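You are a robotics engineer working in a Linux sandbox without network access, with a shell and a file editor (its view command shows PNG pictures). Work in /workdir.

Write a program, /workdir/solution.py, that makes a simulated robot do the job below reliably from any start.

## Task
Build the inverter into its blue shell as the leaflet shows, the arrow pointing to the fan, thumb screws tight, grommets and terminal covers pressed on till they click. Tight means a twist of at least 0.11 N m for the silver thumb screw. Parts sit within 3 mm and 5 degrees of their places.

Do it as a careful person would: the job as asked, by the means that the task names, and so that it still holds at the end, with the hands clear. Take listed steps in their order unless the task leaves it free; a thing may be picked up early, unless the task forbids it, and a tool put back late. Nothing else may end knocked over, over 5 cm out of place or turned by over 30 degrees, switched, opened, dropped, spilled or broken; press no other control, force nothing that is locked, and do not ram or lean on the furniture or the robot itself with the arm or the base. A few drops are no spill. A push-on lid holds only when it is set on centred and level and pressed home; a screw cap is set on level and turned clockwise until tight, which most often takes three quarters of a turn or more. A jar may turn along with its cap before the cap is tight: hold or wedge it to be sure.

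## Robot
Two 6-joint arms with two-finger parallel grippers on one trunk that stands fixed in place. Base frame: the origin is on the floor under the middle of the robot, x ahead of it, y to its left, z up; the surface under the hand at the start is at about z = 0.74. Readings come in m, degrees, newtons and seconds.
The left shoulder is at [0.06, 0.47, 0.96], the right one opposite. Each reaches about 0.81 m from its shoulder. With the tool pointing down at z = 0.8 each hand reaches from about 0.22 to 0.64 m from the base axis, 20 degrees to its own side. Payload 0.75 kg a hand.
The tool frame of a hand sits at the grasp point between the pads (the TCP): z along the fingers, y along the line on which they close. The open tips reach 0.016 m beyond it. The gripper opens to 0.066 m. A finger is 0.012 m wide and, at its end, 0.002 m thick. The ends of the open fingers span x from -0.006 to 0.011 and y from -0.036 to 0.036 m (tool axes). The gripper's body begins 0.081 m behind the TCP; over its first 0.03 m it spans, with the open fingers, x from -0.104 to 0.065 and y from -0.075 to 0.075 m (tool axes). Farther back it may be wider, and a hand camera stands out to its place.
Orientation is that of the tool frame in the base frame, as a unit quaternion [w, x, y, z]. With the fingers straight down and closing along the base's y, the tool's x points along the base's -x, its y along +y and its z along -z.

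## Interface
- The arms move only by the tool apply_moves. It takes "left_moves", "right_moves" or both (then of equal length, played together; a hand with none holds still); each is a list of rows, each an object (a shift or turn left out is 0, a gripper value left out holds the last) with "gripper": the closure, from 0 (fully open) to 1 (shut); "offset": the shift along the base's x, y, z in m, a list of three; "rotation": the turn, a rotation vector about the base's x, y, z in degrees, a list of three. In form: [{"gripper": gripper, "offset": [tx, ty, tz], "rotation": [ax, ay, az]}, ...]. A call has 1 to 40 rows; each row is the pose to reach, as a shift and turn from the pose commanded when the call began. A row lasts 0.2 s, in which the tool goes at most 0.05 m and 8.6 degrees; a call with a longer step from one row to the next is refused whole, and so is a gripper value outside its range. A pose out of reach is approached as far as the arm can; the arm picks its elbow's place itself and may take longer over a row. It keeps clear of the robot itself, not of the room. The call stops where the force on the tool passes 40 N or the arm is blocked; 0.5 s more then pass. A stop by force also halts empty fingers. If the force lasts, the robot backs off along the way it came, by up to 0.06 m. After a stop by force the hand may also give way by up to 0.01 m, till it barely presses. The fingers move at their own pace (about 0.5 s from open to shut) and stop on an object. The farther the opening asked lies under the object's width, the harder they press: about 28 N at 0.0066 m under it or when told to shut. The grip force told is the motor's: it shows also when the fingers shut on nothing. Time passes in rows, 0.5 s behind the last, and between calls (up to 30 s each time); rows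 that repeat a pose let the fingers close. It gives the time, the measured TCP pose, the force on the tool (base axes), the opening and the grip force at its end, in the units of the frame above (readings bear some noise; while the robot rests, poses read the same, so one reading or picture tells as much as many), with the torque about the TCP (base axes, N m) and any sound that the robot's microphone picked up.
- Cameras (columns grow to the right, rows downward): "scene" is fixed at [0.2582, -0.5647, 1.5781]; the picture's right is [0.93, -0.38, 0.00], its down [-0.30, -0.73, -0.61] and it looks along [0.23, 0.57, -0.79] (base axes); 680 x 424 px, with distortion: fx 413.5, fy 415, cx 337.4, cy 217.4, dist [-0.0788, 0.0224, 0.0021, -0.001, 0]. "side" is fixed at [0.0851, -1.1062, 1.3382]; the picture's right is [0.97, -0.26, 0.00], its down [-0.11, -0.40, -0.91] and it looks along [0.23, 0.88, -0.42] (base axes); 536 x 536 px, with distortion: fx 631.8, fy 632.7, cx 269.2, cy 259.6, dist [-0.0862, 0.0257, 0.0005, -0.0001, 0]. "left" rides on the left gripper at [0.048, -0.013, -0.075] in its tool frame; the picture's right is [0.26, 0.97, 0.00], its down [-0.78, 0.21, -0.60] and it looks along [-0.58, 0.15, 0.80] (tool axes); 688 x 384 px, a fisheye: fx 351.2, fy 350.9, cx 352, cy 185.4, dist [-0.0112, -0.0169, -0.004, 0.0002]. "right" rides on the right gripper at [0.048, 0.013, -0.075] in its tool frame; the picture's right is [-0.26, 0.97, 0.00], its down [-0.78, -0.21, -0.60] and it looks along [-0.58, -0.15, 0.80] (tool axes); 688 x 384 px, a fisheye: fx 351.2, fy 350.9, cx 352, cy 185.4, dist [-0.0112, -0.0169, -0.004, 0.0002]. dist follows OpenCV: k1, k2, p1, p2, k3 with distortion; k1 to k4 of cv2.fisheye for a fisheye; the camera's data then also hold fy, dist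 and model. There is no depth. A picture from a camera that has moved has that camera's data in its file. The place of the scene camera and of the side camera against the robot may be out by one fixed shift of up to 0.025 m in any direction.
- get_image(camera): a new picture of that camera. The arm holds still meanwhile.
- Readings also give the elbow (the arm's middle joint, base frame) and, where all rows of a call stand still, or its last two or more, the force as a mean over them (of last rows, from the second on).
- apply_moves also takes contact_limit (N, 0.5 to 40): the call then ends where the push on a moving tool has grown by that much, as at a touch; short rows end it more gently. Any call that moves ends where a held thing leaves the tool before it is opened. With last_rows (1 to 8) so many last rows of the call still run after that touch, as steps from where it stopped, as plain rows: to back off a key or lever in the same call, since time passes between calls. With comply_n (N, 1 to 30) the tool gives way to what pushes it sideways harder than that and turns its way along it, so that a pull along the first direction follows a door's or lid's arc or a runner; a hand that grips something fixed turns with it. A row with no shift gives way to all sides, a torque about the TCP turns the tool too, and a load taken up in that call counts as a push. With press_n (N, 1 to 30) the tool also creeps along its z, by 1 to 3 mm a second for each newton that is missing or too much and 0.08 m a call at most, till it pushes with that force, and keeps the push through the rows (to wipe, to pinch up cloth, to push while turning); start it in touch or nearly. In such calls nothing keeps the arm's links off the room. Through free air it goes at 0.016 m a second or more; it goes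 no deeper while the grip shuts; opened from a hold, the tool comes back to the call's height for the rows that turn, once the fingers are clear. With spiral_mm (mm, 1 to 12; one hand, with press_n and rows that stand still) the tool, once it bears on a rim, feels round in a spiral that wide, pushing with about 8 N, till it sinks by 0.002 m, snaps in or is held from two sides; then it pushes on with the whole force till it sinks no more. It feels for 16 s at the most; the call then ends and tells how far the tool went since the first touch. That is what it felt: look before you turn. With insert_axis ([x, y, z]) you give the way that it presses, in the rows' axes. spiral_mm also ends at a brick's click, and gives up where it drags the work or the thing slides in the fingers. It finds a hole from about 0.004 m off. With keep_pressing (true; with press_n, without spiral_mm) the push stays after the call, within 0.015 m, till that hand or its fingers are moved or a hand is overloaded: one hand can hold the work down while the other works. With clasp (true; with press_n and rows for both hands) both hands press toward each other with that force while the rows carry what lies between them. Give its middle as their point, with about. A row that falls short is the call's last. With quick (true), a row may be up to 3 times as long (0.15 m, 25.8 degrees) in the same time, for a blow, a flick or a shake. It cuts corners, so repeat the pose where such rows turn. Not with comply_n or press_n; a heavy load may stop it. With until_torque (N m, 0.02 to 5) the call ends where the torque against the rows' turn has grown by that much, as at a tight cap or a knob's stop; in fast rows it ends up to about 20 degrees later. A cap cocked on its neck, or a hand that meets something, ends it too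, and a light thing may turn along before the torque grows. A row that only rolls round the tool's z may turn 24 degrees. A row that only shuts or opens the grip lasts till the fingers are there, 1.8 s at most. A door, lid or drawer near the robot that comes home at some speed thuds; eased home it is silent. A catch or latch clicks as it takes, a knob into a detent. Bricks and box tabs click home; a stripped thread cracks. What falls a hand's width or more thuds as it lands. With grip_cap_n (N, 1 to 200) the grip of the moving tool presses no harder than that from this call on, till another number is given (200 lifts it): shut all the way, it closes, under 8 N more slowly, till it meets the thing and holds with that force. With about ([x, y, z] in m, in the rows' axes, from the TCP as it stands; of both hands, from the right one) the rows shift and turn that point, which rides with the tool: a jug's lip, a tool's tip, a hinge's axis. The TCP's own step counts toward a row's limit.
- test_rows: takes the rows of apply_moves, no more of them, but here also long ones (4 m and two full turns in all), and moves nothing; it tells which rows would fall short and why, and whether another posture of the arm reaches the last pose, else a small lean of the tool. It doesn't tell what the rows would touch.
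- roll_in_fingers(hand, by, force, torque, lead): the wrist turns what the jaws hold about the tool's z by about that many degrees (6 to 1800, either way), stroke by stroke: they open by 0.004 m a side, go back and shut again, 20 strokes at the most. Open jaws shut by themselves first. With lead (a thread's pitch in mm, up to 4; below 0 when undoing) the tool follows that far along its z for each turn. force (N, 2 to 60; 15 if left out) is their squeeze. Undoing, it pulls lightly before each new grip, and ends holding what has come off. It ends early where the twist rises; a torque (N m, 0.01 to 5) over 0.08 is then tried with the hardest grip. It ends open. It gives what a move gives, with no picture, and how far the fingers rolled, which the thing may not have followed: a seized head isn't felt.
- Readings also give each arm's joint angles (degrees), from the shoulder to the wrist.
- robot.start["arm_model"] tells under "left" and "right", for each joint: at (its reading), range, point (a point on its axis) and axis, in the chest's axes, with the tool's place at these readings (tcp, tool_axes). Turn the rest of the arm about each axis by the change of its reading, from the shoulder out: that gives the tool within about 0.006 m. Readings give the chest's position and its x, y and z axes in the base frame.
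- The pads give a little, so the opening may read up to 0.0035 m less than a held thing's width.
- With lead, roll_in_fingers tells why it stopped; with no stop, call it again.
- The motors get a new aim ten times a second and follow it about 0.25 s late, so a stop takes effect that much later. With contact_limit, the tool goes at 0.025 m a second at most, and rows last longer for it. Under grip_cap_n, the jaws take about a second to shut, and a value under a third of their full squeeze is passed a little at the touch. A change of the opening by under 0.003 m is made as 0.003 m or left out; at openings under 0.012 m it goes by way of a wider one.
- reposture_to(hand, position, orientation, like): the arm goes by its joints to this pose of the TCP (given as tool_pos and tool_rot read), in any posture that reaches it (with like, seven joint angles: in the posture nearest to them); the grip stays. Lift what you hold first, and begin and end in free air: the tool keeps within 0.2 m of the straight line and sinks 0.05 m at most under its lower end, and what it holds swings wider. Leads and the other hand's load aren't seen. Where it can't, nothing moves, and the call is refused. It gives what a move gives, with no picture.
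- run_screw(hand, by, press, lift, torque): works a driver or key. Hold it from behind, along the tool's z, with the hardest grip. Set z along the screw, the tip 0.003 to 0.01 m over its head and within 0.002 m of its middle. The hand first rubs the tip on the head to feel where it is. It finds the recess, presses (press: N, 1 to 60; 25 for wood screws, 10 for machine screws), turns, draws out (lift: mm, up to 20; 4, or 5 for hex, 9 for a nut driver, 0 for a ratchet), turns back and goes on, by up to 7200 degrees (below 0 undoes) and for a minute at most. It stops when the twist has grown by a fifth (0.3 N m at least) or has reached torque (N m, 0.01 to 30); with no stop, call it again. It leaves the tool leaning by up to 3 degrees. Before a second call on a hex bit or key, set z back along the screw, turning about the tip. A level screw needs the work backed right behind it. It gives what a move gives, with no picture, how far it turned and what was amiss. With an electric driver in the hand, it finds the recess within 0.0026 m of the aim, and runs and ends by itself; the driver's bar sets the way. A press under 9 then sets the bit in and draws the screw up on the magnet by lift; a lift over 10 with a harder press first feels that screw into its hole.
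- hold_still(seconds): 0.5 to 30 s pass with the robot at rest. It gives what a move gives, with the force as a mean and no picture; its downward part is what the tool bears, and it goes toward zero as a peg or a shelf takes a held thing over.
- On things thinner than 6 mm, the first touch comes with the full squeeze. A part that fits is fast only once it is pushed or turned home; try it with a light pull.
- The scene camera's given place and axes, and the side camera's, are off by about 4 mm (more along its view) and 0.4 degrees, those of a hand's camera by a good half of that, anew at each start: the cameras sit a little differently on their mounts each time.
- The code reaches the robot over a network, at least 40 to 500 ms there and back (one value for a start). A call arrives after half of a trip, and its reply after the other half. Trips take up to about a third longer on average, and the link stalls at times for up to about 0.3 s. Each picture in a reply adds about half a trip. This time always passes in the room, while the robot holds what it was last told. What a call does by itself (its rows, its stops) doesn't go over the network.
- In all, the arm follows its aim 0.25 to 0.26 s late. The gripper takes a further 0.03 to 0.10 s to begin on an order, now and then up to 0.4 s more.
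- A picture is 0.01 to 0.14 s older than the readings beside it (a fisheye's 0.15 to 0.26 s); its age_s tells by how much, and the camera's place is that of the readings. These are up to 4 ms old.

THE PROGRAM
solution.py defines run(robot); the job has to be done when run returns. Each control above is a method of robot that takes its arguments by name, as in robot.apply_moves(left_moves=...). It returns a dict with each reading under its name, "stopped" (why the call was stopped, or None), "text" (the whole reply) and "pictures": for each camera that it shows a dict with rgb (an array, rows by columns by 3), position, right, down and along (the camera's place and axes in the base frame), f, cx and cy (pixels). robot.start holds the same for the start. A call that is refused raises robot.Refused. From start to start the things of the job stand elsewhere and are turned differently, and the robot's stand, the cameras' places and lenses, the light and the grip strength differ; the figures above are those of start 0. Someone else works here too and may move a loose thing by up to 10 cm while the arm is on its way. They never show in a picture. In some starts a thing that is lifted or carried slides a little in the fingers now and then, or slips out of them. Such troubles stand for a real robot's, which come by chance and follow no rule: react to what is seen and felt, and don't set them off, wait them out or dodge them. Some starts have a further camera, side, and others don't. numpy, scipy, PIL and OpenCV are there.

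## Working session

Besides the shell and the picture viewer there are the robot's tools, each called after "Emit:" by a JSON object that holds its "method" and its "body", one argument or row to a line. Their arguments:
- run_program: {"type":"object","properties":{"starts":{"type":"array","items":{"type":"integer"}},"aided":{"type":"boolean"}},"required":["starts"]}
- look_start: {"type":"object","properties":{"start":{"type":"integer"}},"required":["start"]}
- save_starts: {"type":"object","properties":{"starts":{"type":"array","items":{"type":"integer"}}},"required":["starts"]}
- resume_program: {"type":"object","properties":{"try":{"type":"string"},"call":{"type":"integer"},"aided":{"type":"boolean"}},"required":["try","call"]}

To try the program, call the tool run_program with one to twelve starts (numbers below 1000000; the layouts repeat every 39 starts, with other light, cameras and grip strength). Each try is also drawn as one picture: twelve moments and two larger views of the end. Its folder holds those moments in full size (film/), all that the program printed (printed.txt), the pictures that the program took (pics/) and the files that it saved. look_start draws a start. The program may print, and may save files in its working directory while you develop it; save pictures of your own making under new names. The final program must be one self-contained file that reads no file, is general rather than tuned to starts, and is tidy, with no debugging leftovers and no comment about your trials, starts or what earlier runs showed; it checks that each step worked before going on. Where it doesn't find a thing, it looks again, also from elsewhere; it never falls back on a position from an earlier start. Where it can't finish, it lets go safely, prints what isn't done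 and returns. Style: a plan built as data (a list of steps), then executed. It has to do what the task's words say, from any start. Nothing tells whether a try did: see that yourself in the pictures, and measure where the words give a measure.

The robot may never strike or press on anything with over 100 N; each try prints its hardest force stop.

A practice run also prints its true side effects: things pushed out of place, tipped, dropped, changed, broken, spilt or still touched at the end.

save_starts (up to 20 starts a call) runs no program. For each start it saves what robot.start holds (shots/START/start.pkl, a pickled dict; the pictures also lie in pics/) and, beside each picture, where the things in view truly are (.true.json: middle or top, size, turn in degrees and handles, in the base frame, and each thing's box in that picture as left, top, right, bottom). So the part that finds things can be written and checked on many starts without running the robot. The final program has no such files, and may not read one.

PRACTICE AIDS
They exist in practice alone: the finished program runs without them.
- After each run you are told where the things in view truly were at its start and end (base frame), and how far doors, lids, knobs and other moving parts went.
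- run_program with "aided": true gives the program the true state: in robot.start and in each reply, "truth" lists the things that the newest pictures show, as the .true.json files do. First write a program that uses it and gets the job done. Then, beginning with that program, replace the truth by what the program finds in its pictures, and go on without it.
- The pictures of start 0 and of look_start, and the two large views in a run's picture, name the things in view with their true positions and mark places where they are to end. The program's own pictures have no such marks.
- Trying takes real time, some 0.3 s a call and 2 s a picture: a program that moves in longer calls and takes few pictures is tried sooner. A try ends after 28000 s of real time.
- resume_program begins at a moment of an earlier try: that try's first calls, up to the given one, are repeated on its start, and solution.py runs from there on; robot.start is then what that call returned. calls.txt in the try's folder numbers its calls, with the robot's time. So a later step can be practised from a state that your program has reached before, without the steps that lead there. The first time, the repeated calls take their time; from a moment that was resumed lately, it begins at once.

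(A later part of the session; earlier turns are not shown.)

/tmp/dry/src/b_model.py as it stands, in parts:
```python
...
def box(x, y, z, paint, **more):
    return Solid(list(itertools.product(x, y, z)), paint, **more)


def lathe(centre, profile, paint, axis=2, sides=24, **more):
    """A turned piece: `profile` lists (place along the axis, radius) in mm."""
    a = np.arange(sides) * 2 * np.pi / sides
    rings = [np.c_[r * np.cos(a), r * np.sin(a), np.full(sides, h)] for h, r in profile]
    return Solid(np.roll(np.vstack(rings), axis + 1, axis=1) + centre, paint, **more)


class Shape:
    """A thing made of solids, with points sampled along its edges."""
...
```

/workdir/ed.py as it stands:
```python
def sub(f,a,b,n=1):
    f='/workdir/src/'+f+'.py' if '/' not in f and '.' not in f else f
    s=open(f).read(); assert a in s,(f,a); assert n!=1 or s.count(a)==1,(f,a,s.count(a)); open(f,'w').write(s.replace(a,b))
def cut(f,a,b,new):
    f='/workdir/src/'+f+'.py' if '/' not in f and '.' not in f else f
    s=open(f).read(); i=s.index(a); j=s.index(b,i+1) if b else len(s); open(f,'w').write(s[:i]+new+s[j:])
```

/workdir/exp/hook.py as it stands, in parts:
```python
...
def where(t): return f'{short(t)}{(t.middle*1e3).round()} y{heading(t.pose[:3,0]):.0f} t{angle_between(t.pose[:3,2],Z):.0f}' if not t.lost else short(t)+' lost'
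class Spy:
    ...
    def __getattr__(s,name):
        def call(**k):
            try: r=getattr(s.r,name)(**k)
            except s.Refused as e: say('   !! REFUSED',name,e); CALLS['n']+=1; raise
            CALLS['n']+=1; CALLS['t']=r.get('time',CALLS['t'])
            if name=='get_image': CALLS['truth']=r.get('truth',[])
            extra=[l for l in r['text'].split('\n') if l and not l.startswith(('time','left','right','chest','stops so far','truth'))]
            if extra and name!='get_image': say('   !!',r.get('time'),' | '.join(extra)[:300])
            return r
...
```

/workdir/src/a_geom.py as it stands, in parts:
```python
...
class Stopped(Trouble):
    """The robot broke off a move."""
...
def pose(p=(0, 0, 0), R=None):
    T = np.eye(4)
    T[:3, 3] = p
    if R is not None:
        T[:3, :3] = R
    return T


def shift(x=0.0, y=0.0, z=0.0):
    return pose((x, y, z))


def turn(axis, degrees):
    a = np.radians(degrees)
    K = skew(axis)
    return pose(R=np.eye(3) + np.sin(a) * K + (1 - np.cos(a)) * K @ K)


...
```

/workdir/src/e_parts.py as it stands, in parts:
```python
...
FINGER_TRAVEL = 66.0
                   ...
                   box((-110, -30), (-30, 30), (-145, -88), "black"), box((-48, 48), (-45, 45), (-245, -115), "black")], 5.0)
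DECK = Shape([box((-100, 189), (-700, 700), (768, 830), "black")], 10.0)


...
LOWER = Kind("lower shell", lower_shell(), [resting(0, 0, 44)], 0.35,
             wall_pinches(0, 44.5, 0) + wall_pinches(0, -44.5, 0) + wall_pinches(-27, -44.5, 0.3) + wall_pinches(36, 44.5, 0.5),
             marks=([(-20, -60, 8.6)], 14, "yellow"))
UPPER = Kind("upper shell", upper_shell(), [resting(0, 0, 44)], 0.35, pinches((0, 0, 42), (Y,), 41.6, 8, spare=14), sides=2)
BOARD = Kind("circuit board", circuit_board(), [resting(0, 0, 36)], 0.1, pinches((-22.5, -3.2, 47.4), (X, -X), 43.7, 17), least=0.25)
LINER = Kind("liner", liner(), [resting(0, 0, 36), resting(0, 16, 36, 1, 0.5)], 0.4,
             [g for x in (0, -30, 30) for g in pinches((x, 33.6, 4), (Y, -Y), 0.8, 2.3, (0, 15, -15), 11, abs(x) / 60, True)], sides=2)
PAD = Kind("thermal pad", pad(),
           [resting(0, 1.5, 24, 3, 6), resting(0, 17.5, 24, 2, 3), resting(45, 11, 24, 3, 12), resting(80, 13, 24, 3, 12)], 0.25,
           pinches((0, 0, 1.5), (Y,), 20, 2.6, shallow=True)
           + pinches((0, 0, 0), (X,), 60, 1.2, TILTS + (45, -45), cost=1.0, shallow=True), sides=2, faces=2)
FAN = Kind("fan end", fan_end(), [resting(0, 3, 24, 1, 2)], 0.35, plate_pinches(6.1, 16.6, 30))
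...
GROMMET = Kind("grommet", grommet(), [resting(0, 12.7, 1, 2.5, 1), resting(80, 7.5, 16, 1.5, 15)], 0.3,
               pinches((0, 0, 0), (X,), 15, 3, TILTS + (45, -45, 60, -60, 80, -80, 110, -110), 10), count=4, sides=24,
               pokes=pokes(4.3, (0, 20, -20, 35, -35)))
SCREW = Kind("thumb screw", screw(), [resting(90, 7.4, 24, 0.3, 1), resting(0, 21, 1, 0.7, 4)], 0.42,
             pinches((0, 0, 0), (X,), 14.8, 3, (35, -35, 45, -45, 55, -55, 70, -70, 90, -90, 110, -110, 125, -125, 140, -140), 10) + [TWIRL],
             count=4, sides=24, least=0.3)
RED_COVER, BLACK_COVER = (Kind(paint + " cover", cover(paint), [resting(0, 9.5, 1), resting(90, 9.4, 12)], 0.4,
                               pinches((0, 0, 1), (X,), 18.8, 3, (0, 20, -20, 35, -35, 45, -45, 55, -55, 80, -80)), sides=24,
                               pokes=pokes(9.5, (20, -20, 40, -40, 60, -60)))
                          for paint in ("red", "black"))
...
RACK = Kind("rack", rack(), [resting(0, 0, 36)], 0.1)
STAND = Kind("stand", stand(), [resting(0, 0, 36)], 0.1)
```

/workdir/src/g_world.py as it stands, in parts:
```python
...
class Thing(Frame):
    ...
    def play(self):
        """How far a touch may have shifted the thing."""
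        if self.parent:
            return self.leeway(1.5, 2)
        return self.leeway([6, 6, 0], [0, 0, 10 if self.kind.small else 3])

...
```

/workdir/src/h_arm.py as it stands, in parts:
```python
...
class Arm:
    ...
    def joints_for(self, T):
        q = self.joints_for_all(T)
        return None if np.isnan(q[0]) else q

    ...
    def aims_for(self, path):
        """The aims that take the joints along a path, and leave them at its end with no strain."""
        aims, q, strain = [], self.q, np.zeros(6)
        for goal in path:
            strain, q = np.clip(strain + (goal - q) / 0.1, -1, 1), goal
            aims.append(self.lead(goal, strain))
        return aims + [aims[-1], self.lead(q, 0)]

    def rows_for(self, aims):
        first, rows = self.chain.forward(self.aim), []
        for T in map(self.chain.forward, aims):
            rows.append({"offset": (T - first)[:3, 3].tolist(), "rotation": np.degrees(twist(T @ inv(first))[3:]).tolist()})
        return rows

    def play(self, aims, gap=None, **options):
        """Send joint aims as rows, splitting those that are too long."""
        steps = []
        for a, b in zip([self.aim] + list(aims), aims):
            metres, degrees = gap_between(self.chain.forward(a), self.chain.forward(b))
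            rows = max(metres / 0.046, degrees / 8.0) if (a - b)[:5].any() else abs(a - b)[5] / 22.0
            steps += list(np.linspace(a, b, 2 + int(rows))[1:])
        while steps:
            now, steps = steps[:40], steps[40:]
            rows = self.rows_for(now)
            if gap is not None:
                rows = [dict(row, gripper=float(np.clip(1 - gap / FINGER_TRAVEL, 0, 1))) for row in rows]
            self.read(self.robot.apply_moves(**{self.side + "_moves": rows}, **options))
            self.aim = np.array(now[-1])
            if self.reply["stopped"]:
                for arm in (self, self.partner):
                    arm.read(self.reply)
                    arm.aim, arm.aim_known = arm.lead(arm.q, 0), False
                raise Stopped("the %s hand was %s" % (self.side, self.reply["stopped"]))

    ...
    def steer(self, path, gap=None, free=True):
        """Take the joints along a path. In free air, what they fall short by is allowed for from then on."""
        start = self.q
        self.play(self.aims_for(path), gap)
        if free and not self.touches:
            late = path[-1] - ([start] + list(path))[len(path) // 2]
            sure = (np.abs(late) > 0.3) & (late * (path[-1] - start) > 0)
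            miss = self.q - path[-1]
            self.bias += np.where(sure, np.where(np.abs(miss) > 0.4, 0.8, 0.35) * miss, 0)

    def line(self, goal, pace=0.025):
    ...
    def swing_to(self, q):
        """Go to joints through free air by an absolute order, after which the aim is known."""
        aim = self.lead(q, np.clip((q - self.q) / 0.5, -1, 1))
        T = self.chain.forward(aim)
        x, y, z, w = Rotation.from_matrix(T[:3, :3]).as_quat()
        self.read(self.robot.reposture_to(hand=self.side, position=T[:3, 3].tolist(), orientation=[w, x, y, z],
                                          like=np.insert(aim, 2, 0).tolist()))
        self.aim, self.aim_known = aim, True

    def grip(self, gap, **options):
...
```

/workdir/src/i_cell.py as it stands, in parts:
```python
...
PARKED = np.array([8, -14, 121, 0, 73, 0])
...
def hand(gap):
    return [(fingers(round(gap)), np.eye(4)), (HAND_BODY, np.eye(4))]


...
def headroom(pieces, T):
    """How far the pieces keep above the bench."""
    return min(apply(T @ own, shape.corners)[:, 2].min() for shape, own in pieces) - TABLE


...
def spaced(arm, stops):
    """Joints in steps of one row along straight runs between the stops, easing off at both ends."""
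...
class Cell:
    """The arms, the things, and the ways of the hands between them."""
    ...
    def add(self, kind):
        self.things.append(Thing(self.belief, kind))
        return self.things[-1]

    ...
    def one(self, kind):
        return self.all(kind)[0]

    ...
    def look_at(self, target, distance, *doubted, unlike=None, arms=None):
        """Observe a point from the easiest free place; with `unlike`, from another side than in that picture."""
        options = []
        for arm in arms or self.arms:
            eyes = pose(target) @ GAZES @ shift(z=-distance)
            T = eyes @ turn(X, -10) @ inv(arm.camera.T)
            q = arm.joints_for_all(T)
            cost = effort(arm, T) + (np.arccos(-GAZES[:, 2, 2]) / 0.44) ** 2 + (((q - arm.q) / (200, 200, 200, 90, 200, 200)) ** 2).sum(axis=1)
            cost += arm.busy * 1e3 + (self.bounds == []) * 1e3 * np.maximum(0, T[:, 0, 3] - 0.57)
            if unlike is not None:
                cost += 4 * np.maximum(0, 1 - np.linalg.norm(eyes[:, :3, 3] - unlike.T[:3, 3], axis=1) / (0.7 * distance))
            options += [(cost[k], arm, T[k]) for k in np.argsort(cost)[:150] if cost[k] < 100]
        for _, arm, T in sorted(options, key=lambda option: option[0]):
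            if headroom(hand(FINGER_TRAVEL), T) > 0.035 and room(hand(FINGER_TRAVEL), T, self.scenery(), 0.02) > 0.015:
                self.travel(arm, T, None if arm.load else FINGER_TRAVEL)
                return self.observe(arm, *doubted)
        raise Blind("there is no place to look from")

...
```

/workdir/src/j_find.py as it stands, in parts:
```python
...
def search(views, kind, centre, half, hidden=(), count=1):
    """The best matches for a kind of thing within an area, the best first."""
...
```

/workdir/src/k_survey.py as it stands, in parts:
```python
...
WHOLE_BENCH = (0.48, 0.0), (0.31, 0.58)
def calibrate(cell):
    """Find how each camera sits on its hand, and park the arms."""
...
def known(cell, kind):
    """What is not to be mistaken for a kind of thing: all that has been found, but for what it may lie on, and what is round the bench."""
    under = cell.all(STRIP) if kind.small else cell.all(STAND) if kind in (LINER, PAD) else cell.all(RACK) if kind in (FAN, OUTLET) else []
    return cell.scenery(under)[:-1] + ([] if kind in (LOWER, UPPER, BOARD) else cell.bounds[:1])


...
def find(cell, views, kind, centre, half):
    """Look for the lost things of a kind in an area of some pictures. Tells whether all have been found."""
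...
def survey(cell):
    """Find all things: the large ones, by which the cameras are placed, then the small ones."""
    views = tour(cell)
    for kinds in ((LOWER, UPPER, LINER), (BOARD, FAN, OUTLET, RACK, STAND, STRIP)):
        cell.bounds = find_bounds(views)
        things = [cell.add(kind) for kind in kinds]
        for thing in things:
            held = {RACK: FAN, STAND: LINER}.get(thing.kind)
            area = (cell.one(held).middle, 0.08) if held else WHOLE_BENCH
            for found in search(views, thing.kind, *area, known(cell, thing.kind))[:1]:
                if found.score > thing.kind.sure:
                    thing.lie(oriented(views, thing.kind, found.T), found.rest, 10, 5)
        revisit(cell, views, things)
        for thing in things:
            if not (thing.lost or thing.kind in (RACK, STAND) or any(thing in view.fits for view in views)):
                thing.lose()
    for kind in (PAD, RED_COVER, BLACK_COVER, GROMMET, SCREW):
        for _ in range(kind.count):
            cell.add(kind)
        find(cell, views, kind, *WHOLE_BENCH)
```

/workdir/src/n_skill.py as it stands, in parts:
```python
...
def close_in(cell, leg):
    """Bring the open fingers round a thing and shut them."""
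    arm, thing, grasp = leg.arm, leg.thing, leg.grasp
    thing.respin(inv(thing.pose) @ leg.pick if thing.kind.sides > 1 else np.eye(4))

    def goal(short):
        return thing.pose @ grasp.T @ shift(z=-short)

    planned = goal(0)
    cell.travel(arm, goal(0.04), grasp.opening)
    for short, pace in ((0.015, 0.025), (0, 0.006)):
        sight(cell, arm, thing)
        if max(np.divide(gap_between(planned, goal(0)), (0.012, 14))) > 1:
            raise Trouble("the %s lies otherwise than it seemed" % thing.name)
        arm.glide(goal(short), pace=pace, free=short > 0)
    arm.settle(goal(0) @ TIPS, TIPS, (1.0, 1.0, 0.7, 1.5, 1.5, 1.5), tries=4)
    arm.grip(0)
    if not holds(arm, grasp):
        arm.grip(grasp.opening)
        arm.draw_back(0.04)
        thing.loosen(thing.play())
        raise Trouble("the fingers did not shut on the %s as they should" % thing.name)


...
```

```bash
cd /workdir && cat build.py | head -30; cat > exp/short.py <<'E'
def run(robot):
    cell=Cell(robot); calibrate(cell); a=cell.arms[0]
    q0=np.array([-39.6,-5,139.3,12.7,76.5,7.]); q1=np.array([27,-12.9,146.7,-10.4,68.4,50.8])
    a.swing_to(q0); print(a.tool.pose[:3,3])
    aims=a.aims_for(spaced(a,[a.q,q1]))
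    t=robot.test_rows(left_moves=a.rows_for(aims)); print({k:v for k,v in t.items() if k!='pictures'})
    a.play(aims); print(a.reply['text'][:900]); print(list(a.reply), a.q.round(1))
    # map of poses that fall short
    a.swing_to(PARKED)
    for w in (-45,-20,0,20,50):
        row=[]
        for r in (0.14,0.18,0.22,0.26):
            ok=''
            for z in (0.80,0.85,0.88,0.92,0.98):
                T=shift(0.06+r*np.cos(np.radians(w)),0.47-r*np.sin(np.radians(w)),z)@turn(Z,-w)@turn(Y,180)
                q=a.joints_for(T)
                if q is None: ok+='-'; continue
                t=robot.test_rows(left_moves=a.rows_for([q]))['text']
                ok+='x' if 'short' in t and 'no row' not in t.lower() and 'none' not in t.lower() else 'o'
                last=t
            row.append(ok)
        print(w,row)
    print(last)
E
python build.py exp/short.py
```

```text
import sys,glob
"""build.py [extra files]: concatenates src/*.py (all, or those before the letter given as -x) and extras into solution.py"""
args=sys.argv[1:]; upto='z'
if args and args[0].startswith('-'): upto=args.pop(0)[1]
s=''.join(open(f).read() for f in sorted(glob.glob('/workdir/src/*.py')) if f.split('/')[-1][0]<=upto)
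for a in args: s+='\n\n'+open(a).read()
if args: s='import os; os.environ["OMP_NUM_THREADS"]=os.environ["OPENBLAS_NUM_THREADS"]="1"\n'+s
open('/workdir/solution.py','w').write(s); compile(s,'solution.py','exec'); print(len(s.splitlines()),'lines')
2544 lines
```

Emit:
{"method": "run_program", "body": {
  "starts": [3],
  "aided": true
}}

```text
start 3: the program ran to its end; ended at 21 s after 106 calls; force stops 0; side effects: none; picture: runs/031_start3/film.png
truly, at the start (base frame, m): blue lower shell middle [0.501, 0.026, 0.769], turned 30.0 degrees; pale green insulating liner middle [0.475, 0.295, 0.758], turned -90.0 degrees; tested circuit board middle [0.325, 0.265, 0.764], turned -176.0 degrees; pink thermal pad middle [0.559, 0.298, 0.758], turned -78.0 degrees; blue finned upper shell middle [0.356, -0.426, 0.761], turned 63.0 degrees; black fan end middle [0.52, -0.199, 0.771], turned 180.0 degrees; black outlet end middle [0.52, -0.27, 0.77], turned 0.0 degrees; black rubber grommet middle [0.323, -0.156, 0.749], turned -159.0 degrees; silver thumb screw middle [0.588, 0.191, 0.747], turned -175.0 degrees; black rubber grommet middle [0.6, 0.237, 0.749], turned -117.0 degrees; silver thumb screw middle [0.328, -0.22, 0.747], turned 125.0 degrees; black rubber grommet middle [0.397, -0.202, 0.749], turned -3.0 degrees; silver thumb screw middle [0.604, -0.15, 0.747], turned 39.0 degrees; black rubber grommet middle [0.516, 0.181, 0.749], turned -179.0 degrees; silver thumb screw middle [0.364, -0.127, 0.747], turned 143.0 degrees; black terminal cover middle [0.67, -0.285, 0.749], turned 90.0 degrees
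truly, at the end (base frame, m): blue lower shell middle [0.501, 0.026, 0.769], turned 30.0 degrees; pale green insulating liner middle [0.475, 0.295, 0.758], turned -90.0 degrees; tested circuit board middle [0.325, 0.265, 0.764], turned -176.0 degrees; pink thermal pad middle [0.559, 0.298, 0.758], turned -78.0 degrees; blue finned upper shell middle [0.356, -0.426, 0.761], turned 63.0 degrees; black fan end middle [0.52, -0.199, 0.771], turned 180.0 degrees; black outlet end middle [0.52, -0.27, 0.77], turned 0.0 degrees; black rubber grommet middle [0.323, -0.156, 0.749], turned -159.0 degrees; silver thumb screw middle [0.588, 0.191, 0.747], turned -175.0 degrees; black rubber grommet middle [0.6, 0.237, 0.749], turned -117.0 degrees; silver thumb screw middle [0.328, -0.22, 0.747], turned 125.0 degrees; black rubber grommet middle [0.397, -0.202, 0.749], turned -3.0 degrees; silver thumb screw middle [0.604, -0.15, 0.747], turned 39.0 degrees; black rubber grommet middle [0.516, 0.181, 0.749], turned -179.0 degrees; silver thumb screw middle [0.364, -0.127, 0.747], turned 143.0 degrees; black terminal cover middle [0.67, -0.285, 0.749], turned 90.0 degrees
], 'size': [0.015, 0.015, 0.022], 'yaw': 125.0, 'tilt': 90, 'foot_top_z': [0.74, 0.755]}, {'name': 'black rubber grommet', 'centre': [0.397, -0.202, 0.749], 'size': [0.015, 0.015, 0.017], 'yaw': -3.0, 'tilt': 0, 'foot_top_z': [0.74, 0.757]}, {'name': 'silver thumb screw', 'centre': [0.604, -0.15, 0.747], 'size': [0.015, 0.015, 0.022], 'yaw': 39.0, 'tilt': 90, 'foot_top_z': [0.74, 0.755]}, {'name': 'black rubber grommet', 'centre': [0.516, 0.181, 0.749], 'size': [0.015, 0.015, 0.017], 'yaw': -179.0, 'tilt': 0, 'foot_top_z': [0.74, 0.757]}, {'name': 'silver thumb screw', 'centre': [0.364, -0.127, 0.747], 'size':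 [0.015, 0.015, 0.022], 'yaw': 143.0, 'tilt': 90, 'foot_top_z': [0.74, 0.755]}, {'name': 'black terminal cover', 'centre': [0.67, -0.285, 0.749], 'size': [0.019, 0.019, 0.019], 'yaw': 90.0, 'tilt': 0, 'foot_top_z': [0.74, 0.759]}]}
time: 7.2
left_tool_pos: [0.2005, 0.5027, 0.8817]
left_tool_rot: [-0.24, -0.361, 0.9, -0.051]
left_contact_force: [5.8, 3.8, -0.6]
left_moment: [-0.14, 0.18, 0.0]
left_finger_gap: 0.0661
left_grasp_force: 0.0
left_joint angles: [-21.3, -7.7, 0.0, 141.5, 6.2, 74.1, 19.2]
left_elbow: [0.0781, 0.4769, 1.265]
left hand out of reach, approached as far as the arm can: row 4 (row 4: the arm would meet the robot's body; short by 0.006 m and 3.0 degrees)
right_tool_pos: [0.3289, -0.4328, 0.9784]
right_tool_rot: [0.002, -0.07, 0.998, 0.001]
right_contact_force: [5.9, 1.2, 0.5]
right_moment: [-0.09, 0.2, -0.01]
right_finger_gap: 0.0661
right_grasp_force: 0.1
right_joint angles: [7.9, -14.3, 0.0, 121.2, 0.1, 72.8, -0.2]
right_elbow: [0.0439, -0.4719, 1.2651]
left joints allow a turn about the tool's z of: [90.0, 0.0]
chest position: [0.0002, -0.0, 0.9599]
chest axes: [[1.0, 0.0, 0.0], [0.0, 1.0, 0.0
['stopped', 'text', 'time', 'left_tool_pos', 'left_tool_rot', 'left_contact_force', 'left_moment', 'left_finger_gap', 'left_grasp_force', 'left_joint angles', 'left_elbow', 'left hand out of reach, approached as far as the arm can', 'right_tool_pos', 'right_tool_rot', 'right_contact_force', 'right_moment', 'right_finger_gap', 'right_grasp_force', 'right_joint angles', 'right_elbow', "left joints allow a turn about the tool's z of", 'chest position', 'chest axes', 'truth', 'pictures'] [-21.3  -7.7 141.5   6.2  74.1  19.2]
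-45 ['xxooo', 'xoooo', 'ooooo', 'ooooo']
-20 ['xxooo', 'ooooo', 'ooooo', 'ooooo']
0 ['xoooo', 'ooooo', 'ooooo', 'ooooo']
20 ['xxooo', 'ooooo', 'ooooo', 'ooooo']
50 ['xxooo', 'xxooo', 'xxooo', 'xoooo']
every row is in reach
```

```bash
cd /workdir && cat > /tmp/e.py <<'E'
from ed import *
sub('k_survey',"kind in (LOWER, UPPER, BOARD) else","kind in (LOWER, UPPER) else")
sub('e_parts','''DECK = Shape([box((-100, 189), (-700, 700), (768, 830), "black")], 10.0)''',
'''DECK = Shape([box((-100, 189), (-700, 700), (768, 830), "black")]
             + [lathe((60, y, 0), [(830, 110), (905, 110), (1000, 70)], "black", sides=8) for y in (470, -470)], 10.0)''')
sub('h_arm','''            if self.reply["stopped"]:
''','''            hitch = self.reply["stopped"] or "hand out of reach" in self.reply["text"] and "kept back by the robot's own limits"
            if hitch:
''')
sub('h_arm','''(self.side, self.reply["stopped"]))''','''(self.side, hitch))''')
sub('h_arm','''        if free and not self.touches:
            late = path[-1] - ([start] + list(path))[len(path) // 2]
            sure = (np.abs(late) > 0.3) & (late * (path[-1] - start) > 0)
            miss = self.q - path[-1]
            self.bias += np.where(sure, np.where(np.abs(miss) > 0.4, 0.8, 0.35) * miss, 0)
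''','''        miss, late = self.q - path[-1], path[-1] - ([start] + list(path))[len(path) // 2]
        if free and np.abs(miss).max() > 4:
            self.aim_known, self.bias = False, np.zeros(6)
            raise Stopped("the %s hand has not got where it was sent" % self.side)
        if free and not self.touches:
            sure = (np.abs(late) > 0.3) & (late * (path[-1] - start) > 0)
            self.bias += np.where(sure, np.where(np.abs(miss) > 0.4, 0.8, 0.35) * miss, 0)
''')
sub('h_arm','''        self.aim, self.aim_known = aim, True
''','''        self.aim, self.aim_known = aim, True
''')
sub('n_skill',"(1.0, 1.0, 0.7, 1.5, 1.5, 1.5), tries=4)","(1.0, 1.0, 0.6 if grasp.width < 2 or thing.kind is PAD else 0.8, 1.5, 1.5, 1.5), tries=8)")
sub('k_survey','''        for thing in things:
            held = {RACK: FAN, STAND: LINER}.get(thing.kind)
            area = (cell.one(held).middle, 0.08) if held else WHOLE_BENCH
            for found in search(views, thing.kind, *area, known(cell, thing.kind))[:1]:
''','''        for thing in filter(lambda thing: thing.lost, things * 2):
            held = {RACK: FAN, STAND: LINER}.get(thing.kind)
            area = (cell.one(held).middle, 0.08) if held else WHOLE_BENCH
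            for found in search(views, thing.kind, *area, known(cell, thing.kind))[:1]:
''')
sub('k_survey','''    for kind in (PAD, RED_COVER, BLACK_COVER, GROMMET, SCREW):
        for _ in range(kind.count):
            cell.add(kind)
        find(cell, views, kind, *WHOLE_BENCH)''','''    for kind in (PAD, RED_COVER, BLACK_COVER, GROMMET, SCREW):
        for _ in range(kind.count):
            cell.add(kind)
    for kind in dict.fromkeys(thing.kind for thing in cell.things if thing.lost and thing.kind not in (RACK, STAND)):
        with suppress(Trouble):
            find(cell, views, kind, *WHOLE_BENCH)''')
sub('exp/hook.py',"not l.startswith(('time','left','right','chest','stops so far','truth'))","not l.startswith(('time','left_','right_','left joints','right joints','chest','stops so far','truth'))")
E
PYTHONPATH=. python /tmp/e.py && cat > exp/skip.txt <<'E'
{9:['grommet'],27:['grommet','liner','circuit board','thermal pad'],2:['grommet','liner','circuit board','thermal pad','fan end','outlet end','red cover','black cover'],6:['grommet','liner','circuit board','thermal pad','thumb screw']}
E
cat src/b_model.py | sed -n 1,112p; cat src/m_stance.py
```

```text
# ---------------------------------------------------------------- shapes of things

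class Solid:
    """A convex piece of one paint. Edges flatter than `crease` show only in outline."""

    def __init__(self, corners, paint, crease=35, drawn=True):
        self.corners = np.array(corners, float) * MM
        self.paint, self.drawn = paint, drawn
        hull = ConvexHull(self.corners)
        eq = hull.equations
        self.planes = eq[np.unique(eq.round(6), axis=0, return_index=True)[1]]
        self.edges = []
        for i, (face, around) in enumerate(zip(hull.simplices, hull.neighbors)):
            for k, j in enumerate(around):
                bend = eq[i, :3] @ eq[j, :3]
                if j > i and bend < 0.99999:
                    a, b = self.corners[np.delete(face, k)]
                    self.edges.append((a, b, eq[i, :3], eq[j, :3], bend < np.cos(np.radians(crease))))


def box(x, y, z, paint, **more):
    return Solid(list(itertools.product(x, y, z)), paint, **more)


def lathe(centre, profile, paint, axis=2, sides=24, **more):
    """A turned piece: `profile` lists (place along the axis, radius) in mm."""
    a = np.arange(sides) * 2 * np.pi / sides
    rings = [np.c_[r * np.cos(a), r * np.sin(a), np.full(sides, h)] for h, r in profile]
    return Solid(np.roll(np.vstack(rings), axis + 1, axis=1) + centre, paint, **more)


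class Shape:
    """A thing made of solids, with points sampled along its edges."""

    def __init__(self, solids, spacing=2.0):
        self.solids, self.spacing = solids, spacing * MM
        self.planes = np.vstack([s.planes for s in solids])
        self.first = np.cumsum([0] + [len(s.planes) for s in solids[:-1]])
        self.paints = np.array([s.paint for s in solids] + [""])
        self.corners = np.vstack([s.corners for s in solids])
        self.low, self.high = self.corners.min(axis=0), self.corners.max(axis=0)
        self.middle, self.radius = (self.low + self.high) / 2, norm(self.high - self.low) / 2

    def depth(self, points):
        """Roughly the distance of each point from the shape; below zero inside it."""
        d = points @ self.planes[:, :3].T + self.planes[:, 3]
        return np.maximum.reduceat(d, self.first, axis=1).min(axis=1)

    def cast(self, eye, rays):
        """For each ray from the eye: how far it gets, the solid it meets (-1 for none), the normal there."""
        height = (self.planes[:, :3] @ eye + self.planes[:, 3]).astype(np.float32)
        slope = rays.astype(np.float32) @ self.planes[:, :3].T.astype(np.float32)
        slope[np.abs(slope) < 1e-9] = 1e-9
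        t = -height / slope
        enter = np.maximum.reduceat(np.where(slope < 0, t, 0), self.first, axis=1)
        leave = np.minimum.reduceat(np.where(slope > 0, t, np.inf), self.first, axis=1)
        enter[enter >= leave] = np.inf
        far = enter.min(axis=1)
        face = np.abs(t - np.minimum(far, 9.0)[:, None]).argmin(axis=1)
        return far, np.where(np.isfinite(far), enter.argmin(axis=1), -1), self.planes[face, :3]

    @cached_property
    def probes(self):
        """Points along all edges, for telling how near the shape comes to another."""
        step = min(3 * self.spacing, self.radius / 2)
        points = np.vstack([np.linspace(a, b, int(norm(b - a) / step) + 2) for s in self.solids for a, b, *_ in s.edges])
        return points[np.unique((points / (step / 3)).round(), axis=0, return_index=True)[1]]

    @cached_property
    def hull(self):
        return self.corners[ConvexHull(self.corners).vertices]

    @cached_property
    def footprint(self):
        """Points that stand for the ground which the shape takes up."""
        grid = np.mgrid[self.low[0]:self.high[0]:0.014, self.low[1]:self.high[1]:0.014, 0:1].reshape(3, -1).T + (0, 0, 1.8 * MM)
        points = np.vstack([self.hull, self.probes, grid[self.depth(grid) < 0]])
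        level = points[:, :2] if self.radius > 0.02 else points
        return np.float32(points[np.unique((level / 0.008).round(), axis=0, return_index=True)[1]])

    @cached_property
    def samples(self):
        rows = []
        for k, solid in enumerate(self.solids):
            for a, b, n1, n2, sharp in solid.edges if solid.drawn else ():
                count = max(1, round(norm(b - a) / self.spacing))
                for t in (np.arange(count) + 0.5) / count:
                    rows.append(np.r_[a + t * (b - a), unit(b - a), n1, n2, sharp, k])
        return np.array(rows)

    def outline(self, eye):
        """The edge samples that can be seen from the eye: their rows in `samples`."""
        s = self.samples
        rays = s[:, :3] - eye
        front1, front2 = (rays * s[:, 6:9]).sum(1) < 0, (rays * s[:, 9:12]).sum(1) < 0
        index = np.flatnonzero(np.where(s[:, 12] > 0, front1 | front2, front1 ^ front2))
        length = np.linalg.norm(rays[index], axis=1)
        return index[self.cast(eye, rays[index] / length[:, None])[0] > length - 0.3 * MM]


def separation(a, at_a, b, at_b, far):
    """Roughly the distance between two shapes at two poses, told up to `far`."""
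    nearest = far
    if norm(apply(at_a, a.middle) - apply(at_b, b.middle)) < a.radius + b.radius + far:
        for one, other, T in ((a, b, inv(at_b) @ at_a), (b, a, inv(at_a) @ at_b)):
            P = apply(T, one.probes)
            P = P[((P > other.low - far) & (P < other.high + far)).all(axis=1)]
            if len(P):
                nearest = min(nearest, other.depth(P).min())
    return nearest


# ---------------------------------------------------------------- choosing where the case stands

Move = namedtuple("Move", "cost sweep leg")  # sweep: the poses that the case passes through on this leg
UPPER_SEAT = shift(z=0.03)
FIN_GRASPS = [g._replace(T=UPPER_SEAT @ g.T) for x in (0, -45, 45)
              for g in pinches((x, 0, 42), (Y, -Y), 41.6, 8, (0, 22, -22, 42, -42), 14, abs(x) / 150)]
WALL_GRASPS = [g for x, y in ((-27, -44.5), (-50, -44.5), (36, 44.5), (55, 44.5))
               for g in pinches((x, y, 29.6), (Y, -Y), 3, 15, (0, 22, -22, 42, -42), cost=abs(x) / 150)]
NEVER = 50.0  # the cost of what cannot be done


def levelled(T):
    return flat(T[0, 3], T[1, 3], heading(T[:3, 0]))


def free_seats(cell, step):
    return [seat for seat in step.seats if not any(t.seat is seat for t in cell.things)]


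def loose(cell, kind):
    return [t for t in cell.all(kind) if t.seat is None]


def built_before(kind):
    """The shapes and poses that make up the case when the turn of a kind of part comes."""
    steps = itertools.takewhile(lambda step: step.kind is not kind, PLAN)
    return [(LOWER.shape, np.eye(4))] + [(step.kind.shape, seat) for step in steps for seat in step.seats]


def tightness(clearance):
    return np.where(clearance < 0.008, np.inf, np.maximum(0, 1 - clearance / 0.025))


def under(points, poses, margin):
    """Whether the case in each of many poses comes within a margin of each of some points."""
    x, y = np.moveaxis(np.abs((points[:, :2] - poses[:, None, :2, 3]) @ poses[:, :2, :2]) - margin, -1, 0)
    return (x < 0.118) & (y < 0.046) | (x < 0.095) & (y < 0.072 - margin / 3)


def in_the_way(cell, points, poses):
    """Whether the case in each of many poses would keep the hands from each of some points. Far off, they come in at a slant."""
    ways = np.array([(arm.chain.shoulder - points) * (1, 1, 0) for arm in cell.arms])
    way = ways[np.linalg.norm(ways, axis=2).argmin(axis=0), np.arange(len(points))]
    slant = np.clip(np.linalg.norm(way, axis=1, keepdims=True) - 0.55, 0, 0.08) * unit(way)
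    return under(points, poses, 0.033) | under(points + slant, poses, 0.033)


def strides(A, B):
    """How much of a move it is from each of many poses on the bench to another."""
    turned = np.arccos(np.clip((A[..., :2, 0] * B[..., :2, 0]).sum(axis=-1), -1, 1))
    return np.hypot(np.linalg.norm((A - B)[..., :2, 3], axis=-1) / 0.2, turned)


class Slides:
    """The ways of dragging the case, as a graph with a node for each stance and for each grasp that is within reach there."""

    def __init__(self, poses, neighbours, cost, hindrance):
        self.count = count = len(poses)
        usable = (cost < 3.5) & np.isfinite(hindrance)[:, None]
        stance, column = np.nonzero(usable)
        self.stance, self.column = np.r_[np.arange(count), stance], np.r_[np.full(count, -1), column]
        node = count - 1 + np.cumsum(usable).reshape(usable.shape)
        (a, b), source = neighbours, len(self.stance)
        pair, k = np.nonzero(usable[a] & usable[b])
        toll = strides(poses[a], poses[b])[pair] * (1 + 0.6 * cost[a[pair], k] + 0.3 * hindrance[a[pair]])
        edges = [(node[a[pair], k], node[b[pair], k], toll), (stance, node[usable], cost[usable] / 2),
                 (node[usable], stance, 2 + cost[usable] / 2), (np.full(count, source), np.arange(count), np.ones(count))]
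        start, end, weight = map(np.concatenate, zip(*edges))
        self.graph = coo_matrix((weight + 1e-6, (start, end)), (source + 1,) * 2).tocsr()

    def costs(self, prices):
        """The least cost from each stance, given a price for ending at each."""
        self.graph.data[-self.count:] = prices + 1e-6
        far, self.next = dijkstra(self.graph, indices=len(self.stance), return_predecessors=True, limit=prices.min() + 30)
        return far[:self.count]

    def first_leg(self):
        """The arm and grasp, and the stances, of the first leg from the last stance under the latest prices."""
        nodes = [self.next[self.count - 1]]
        while nodes[-1] >= self.count:
            nodes.append(self.next[nodes[-1]])
        return self.column[nodes[0]], self.stance[nodes[:-1]]


class Stances:
    """The poses in which the case has room on the bench, and what the steps of the job cost in each."""

    def __init__(self, cell):
        self.cell, self.tables = cell, {}
        grid = np.arange(0.3, 0.66, 0.01), np.arange(-0.36, 0.37, 0.02), np.arange(0, 360, 15)
        poses = level_poses(*grid)
        clearance = Floor([(t.shape, t.pose) for t in cell.things if not t.kind.grasps and not t.lost] + cell.bounds).clearance(LOWER.shape, poses)
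        free = np.isfinite(tightness(clearance))
        self.grid, self.tight = poses[free], tightness(clearance[free])
        index = np.where(free, np.cumsum(free) - 1, -1).reshape([len(g) for g in grid])
        index = np.pad(index, ((1, 1), (1, 1), (0, 0)), constant_values=-1)
        ways = [way for way in itertools.product((-1, 0, 1), repeat=3) if 0 < np.abs(way).sum() < 3]
        pairs = np.hstack([(index.ravel(), np.roll(index, way, (0, 1, 2)).ravel()) for way in ways])
        self.neighbours = pairs[:, (pairs >= 0).all(axis=0)]
        self.handles = {closed: [g._replace(cost=g.cost + c) for g in grasps
                                 if (c := crowding(g, np.eye(4), built_before(RED_COVER if closed else UPPER))) < 2]
                        for closed, grasps in ((False, WALL_GRASPS), (True, FIN_GRASPS))}

    def table(self, key, costs):
        """Costs at all stances and, in a last row, where the case stands now."""
        if key not in self.tables:
            self.tables[key] = costs(self.grid)
        return np.vstack([self.tables[key], costs(self.poses[-1:])])

    def grasping(self, grasps):
        return self.table(id(grasps), lambda poses: reach_costs(self.cell, grasps, poses).reshape(len(poses), -1))

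    def filling(self, step, seat):
        """What filling a seat costs at each stance, for each arm and grasp."""
        def costs(poses):
            cost = np.full((len(poses), 2, len(step.kind.grasps)), np.inf)
            for at, k, snug in step.fitting[id(seat)]:
                cost[..., k] = np.minimum(cost[..., k], snug + reach_costs(self.cell, [step.kind.grasps[k]], poses @ at)[..., 0])
            return cost

        steadying = self.grasping(FIN_GRASPS).reshape(len(self.poses), 2, -1).min(axis=2)[:, ::-1, None] / 2 if step.steadied else 0
        return self.table(id(seat), costs) + steadying

    def move(self, steps, stuck):
        """The move of the case that best serves the steps to come, or None if it had better stay.

        The steps are gone through backwards, to find what the rest of the job costs from each stance, later moves included.
        """
        cell, case, here = self.cell, self.cell.one(LOWER), len(self.grid)
        self.poses = np.vstack([self.grid, levelled(case.pose)[None]])
        near = np.flatnonzero(strides(self.grid, self.poses[here]) < 0.25)
        neighbours = np.hstack([self.neighbours, (near, np.full(len(near), here))])
        later, hindrance, handles = 0, np.r_[self.tight, 0], self.handles[True]
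        for step in steps[::-1]:
            parts, seats = loose(cell, step.kind), free_seats(cell, step)
            barred = np.zeros(len(self.poses))
            for part in parts:
                if part in stuck:
                    hindrance[:-1] += np.where(under(part.middle[None], self.grid, 0.015)[:, 0], np.inf, 0)
                    barred += NEVER * in_the_way(cell, part.middle[None], self.poses)[:, 0]
                elif part.kind.small:
                    hindrance[:-1] += 1.5 * in_the_way(cell, part.middle[None], self.grid)[:, 0]
                elif part.parent is None:
                    hindrance[:-1] += tightness(Floor([(part.shape, part.pose)]).clearance(LOWER.shape, self.grid))
            handles = {UPPER: self.handles[False], BOARD: LOWER.grasps}.get(step.kind, handles)
            grip = self.grasping(handles)
            slides = None if handles is LOWER.grasps else Slides(self.poses, neighbours, grip, hindrance)
            held = Relay(cell, parts, resting_sites(cell, parts)).holds(vetted=step is steps[0])
            costs = [np.minimum((self.filling(step, seat) + held).min(axis=(1, 2)), NEVER) for seat in seats]
            onward = {(): later}
            for left in (c for n in range(len(seats)) for c in itertools.combinations(range(len(seats)), n + 1)):
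                value = np.min([costs[k] + onward[tuple(j for j in left if j != k)] for k in left], axis=0) + barred * (len(left) == 1)
                prices = value + hindrance
                moving = slides.costs(prices) if slides else 2 + grip.min(axis=1) + (prices + grip.min(axis=1)).min()
                if step.kind is SCREW and len(left) == len(step.seats):
                    moving = moving + 15  # the upper shell is not fast yet
                later = onward[left] = np.minimum(value, moving)
        if moving[here] > value[here] - 0.3:
            return None
        if slides is None:
            move = self.lift(prices[:-1])
            return move if move and move.cost < value[here] else None
        column, path = slides.first_leg()
        arm, k = divmod(column, len(handles))
        site = Site(self.poses[path[-1]], 0, cell.bench, None, LOWER.rests[0])
        return Move(moving[here], self.poses[path], Leg(case, cell.arms[arm], handles[k], self.poses[here], site, site.T))

    def lift(self, prices):
        """The best way to carry the case to a stance."""
        cell, case = self.cell, self.cell.one(LOWER)
        best = np.argsort(prices + self.grasping(LOWER.grasps)[:-1].min(axis=1))[:400]
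        sites = resting_sites(cell, [case])
        goals = [Site(T, np.inf, cell.bench, FLAT_ENTRY, LOWER.rests[0]) for T in self.grid[best]]
        cost, legs = Relay(cell, [case], sites + goals).way(np.r_[np.full(len(sites), np.inf), prices[best] + 1.2])
        return Move(cost, np.array([leg.place for leg in legs]), legs[0]) if legs else None
```

```bash
cd /workdir && cat > /tmp/e.py <<'E'
from ed import *
sub('i_cell','''        for _, arm, T in sorted(options, key=lambda option: option[0]):
            if headroom(hand(FINGER_TRAVEL), T) > 0.035 and''','''        safe = 0.07 if any(thing.lost and thing.shape.high[2] > 0.04 for thing in self.things) else 0.035
        for _, arm, T in sorted(options, key=lambda option: option[0]):
            if headroom(hand(FINGER_TRAVEL), T) > safe and''')
E
PYTHONPATH=. python /tmp/e.py && python build.py exp/hook.py
```

```text
2700 lines
```

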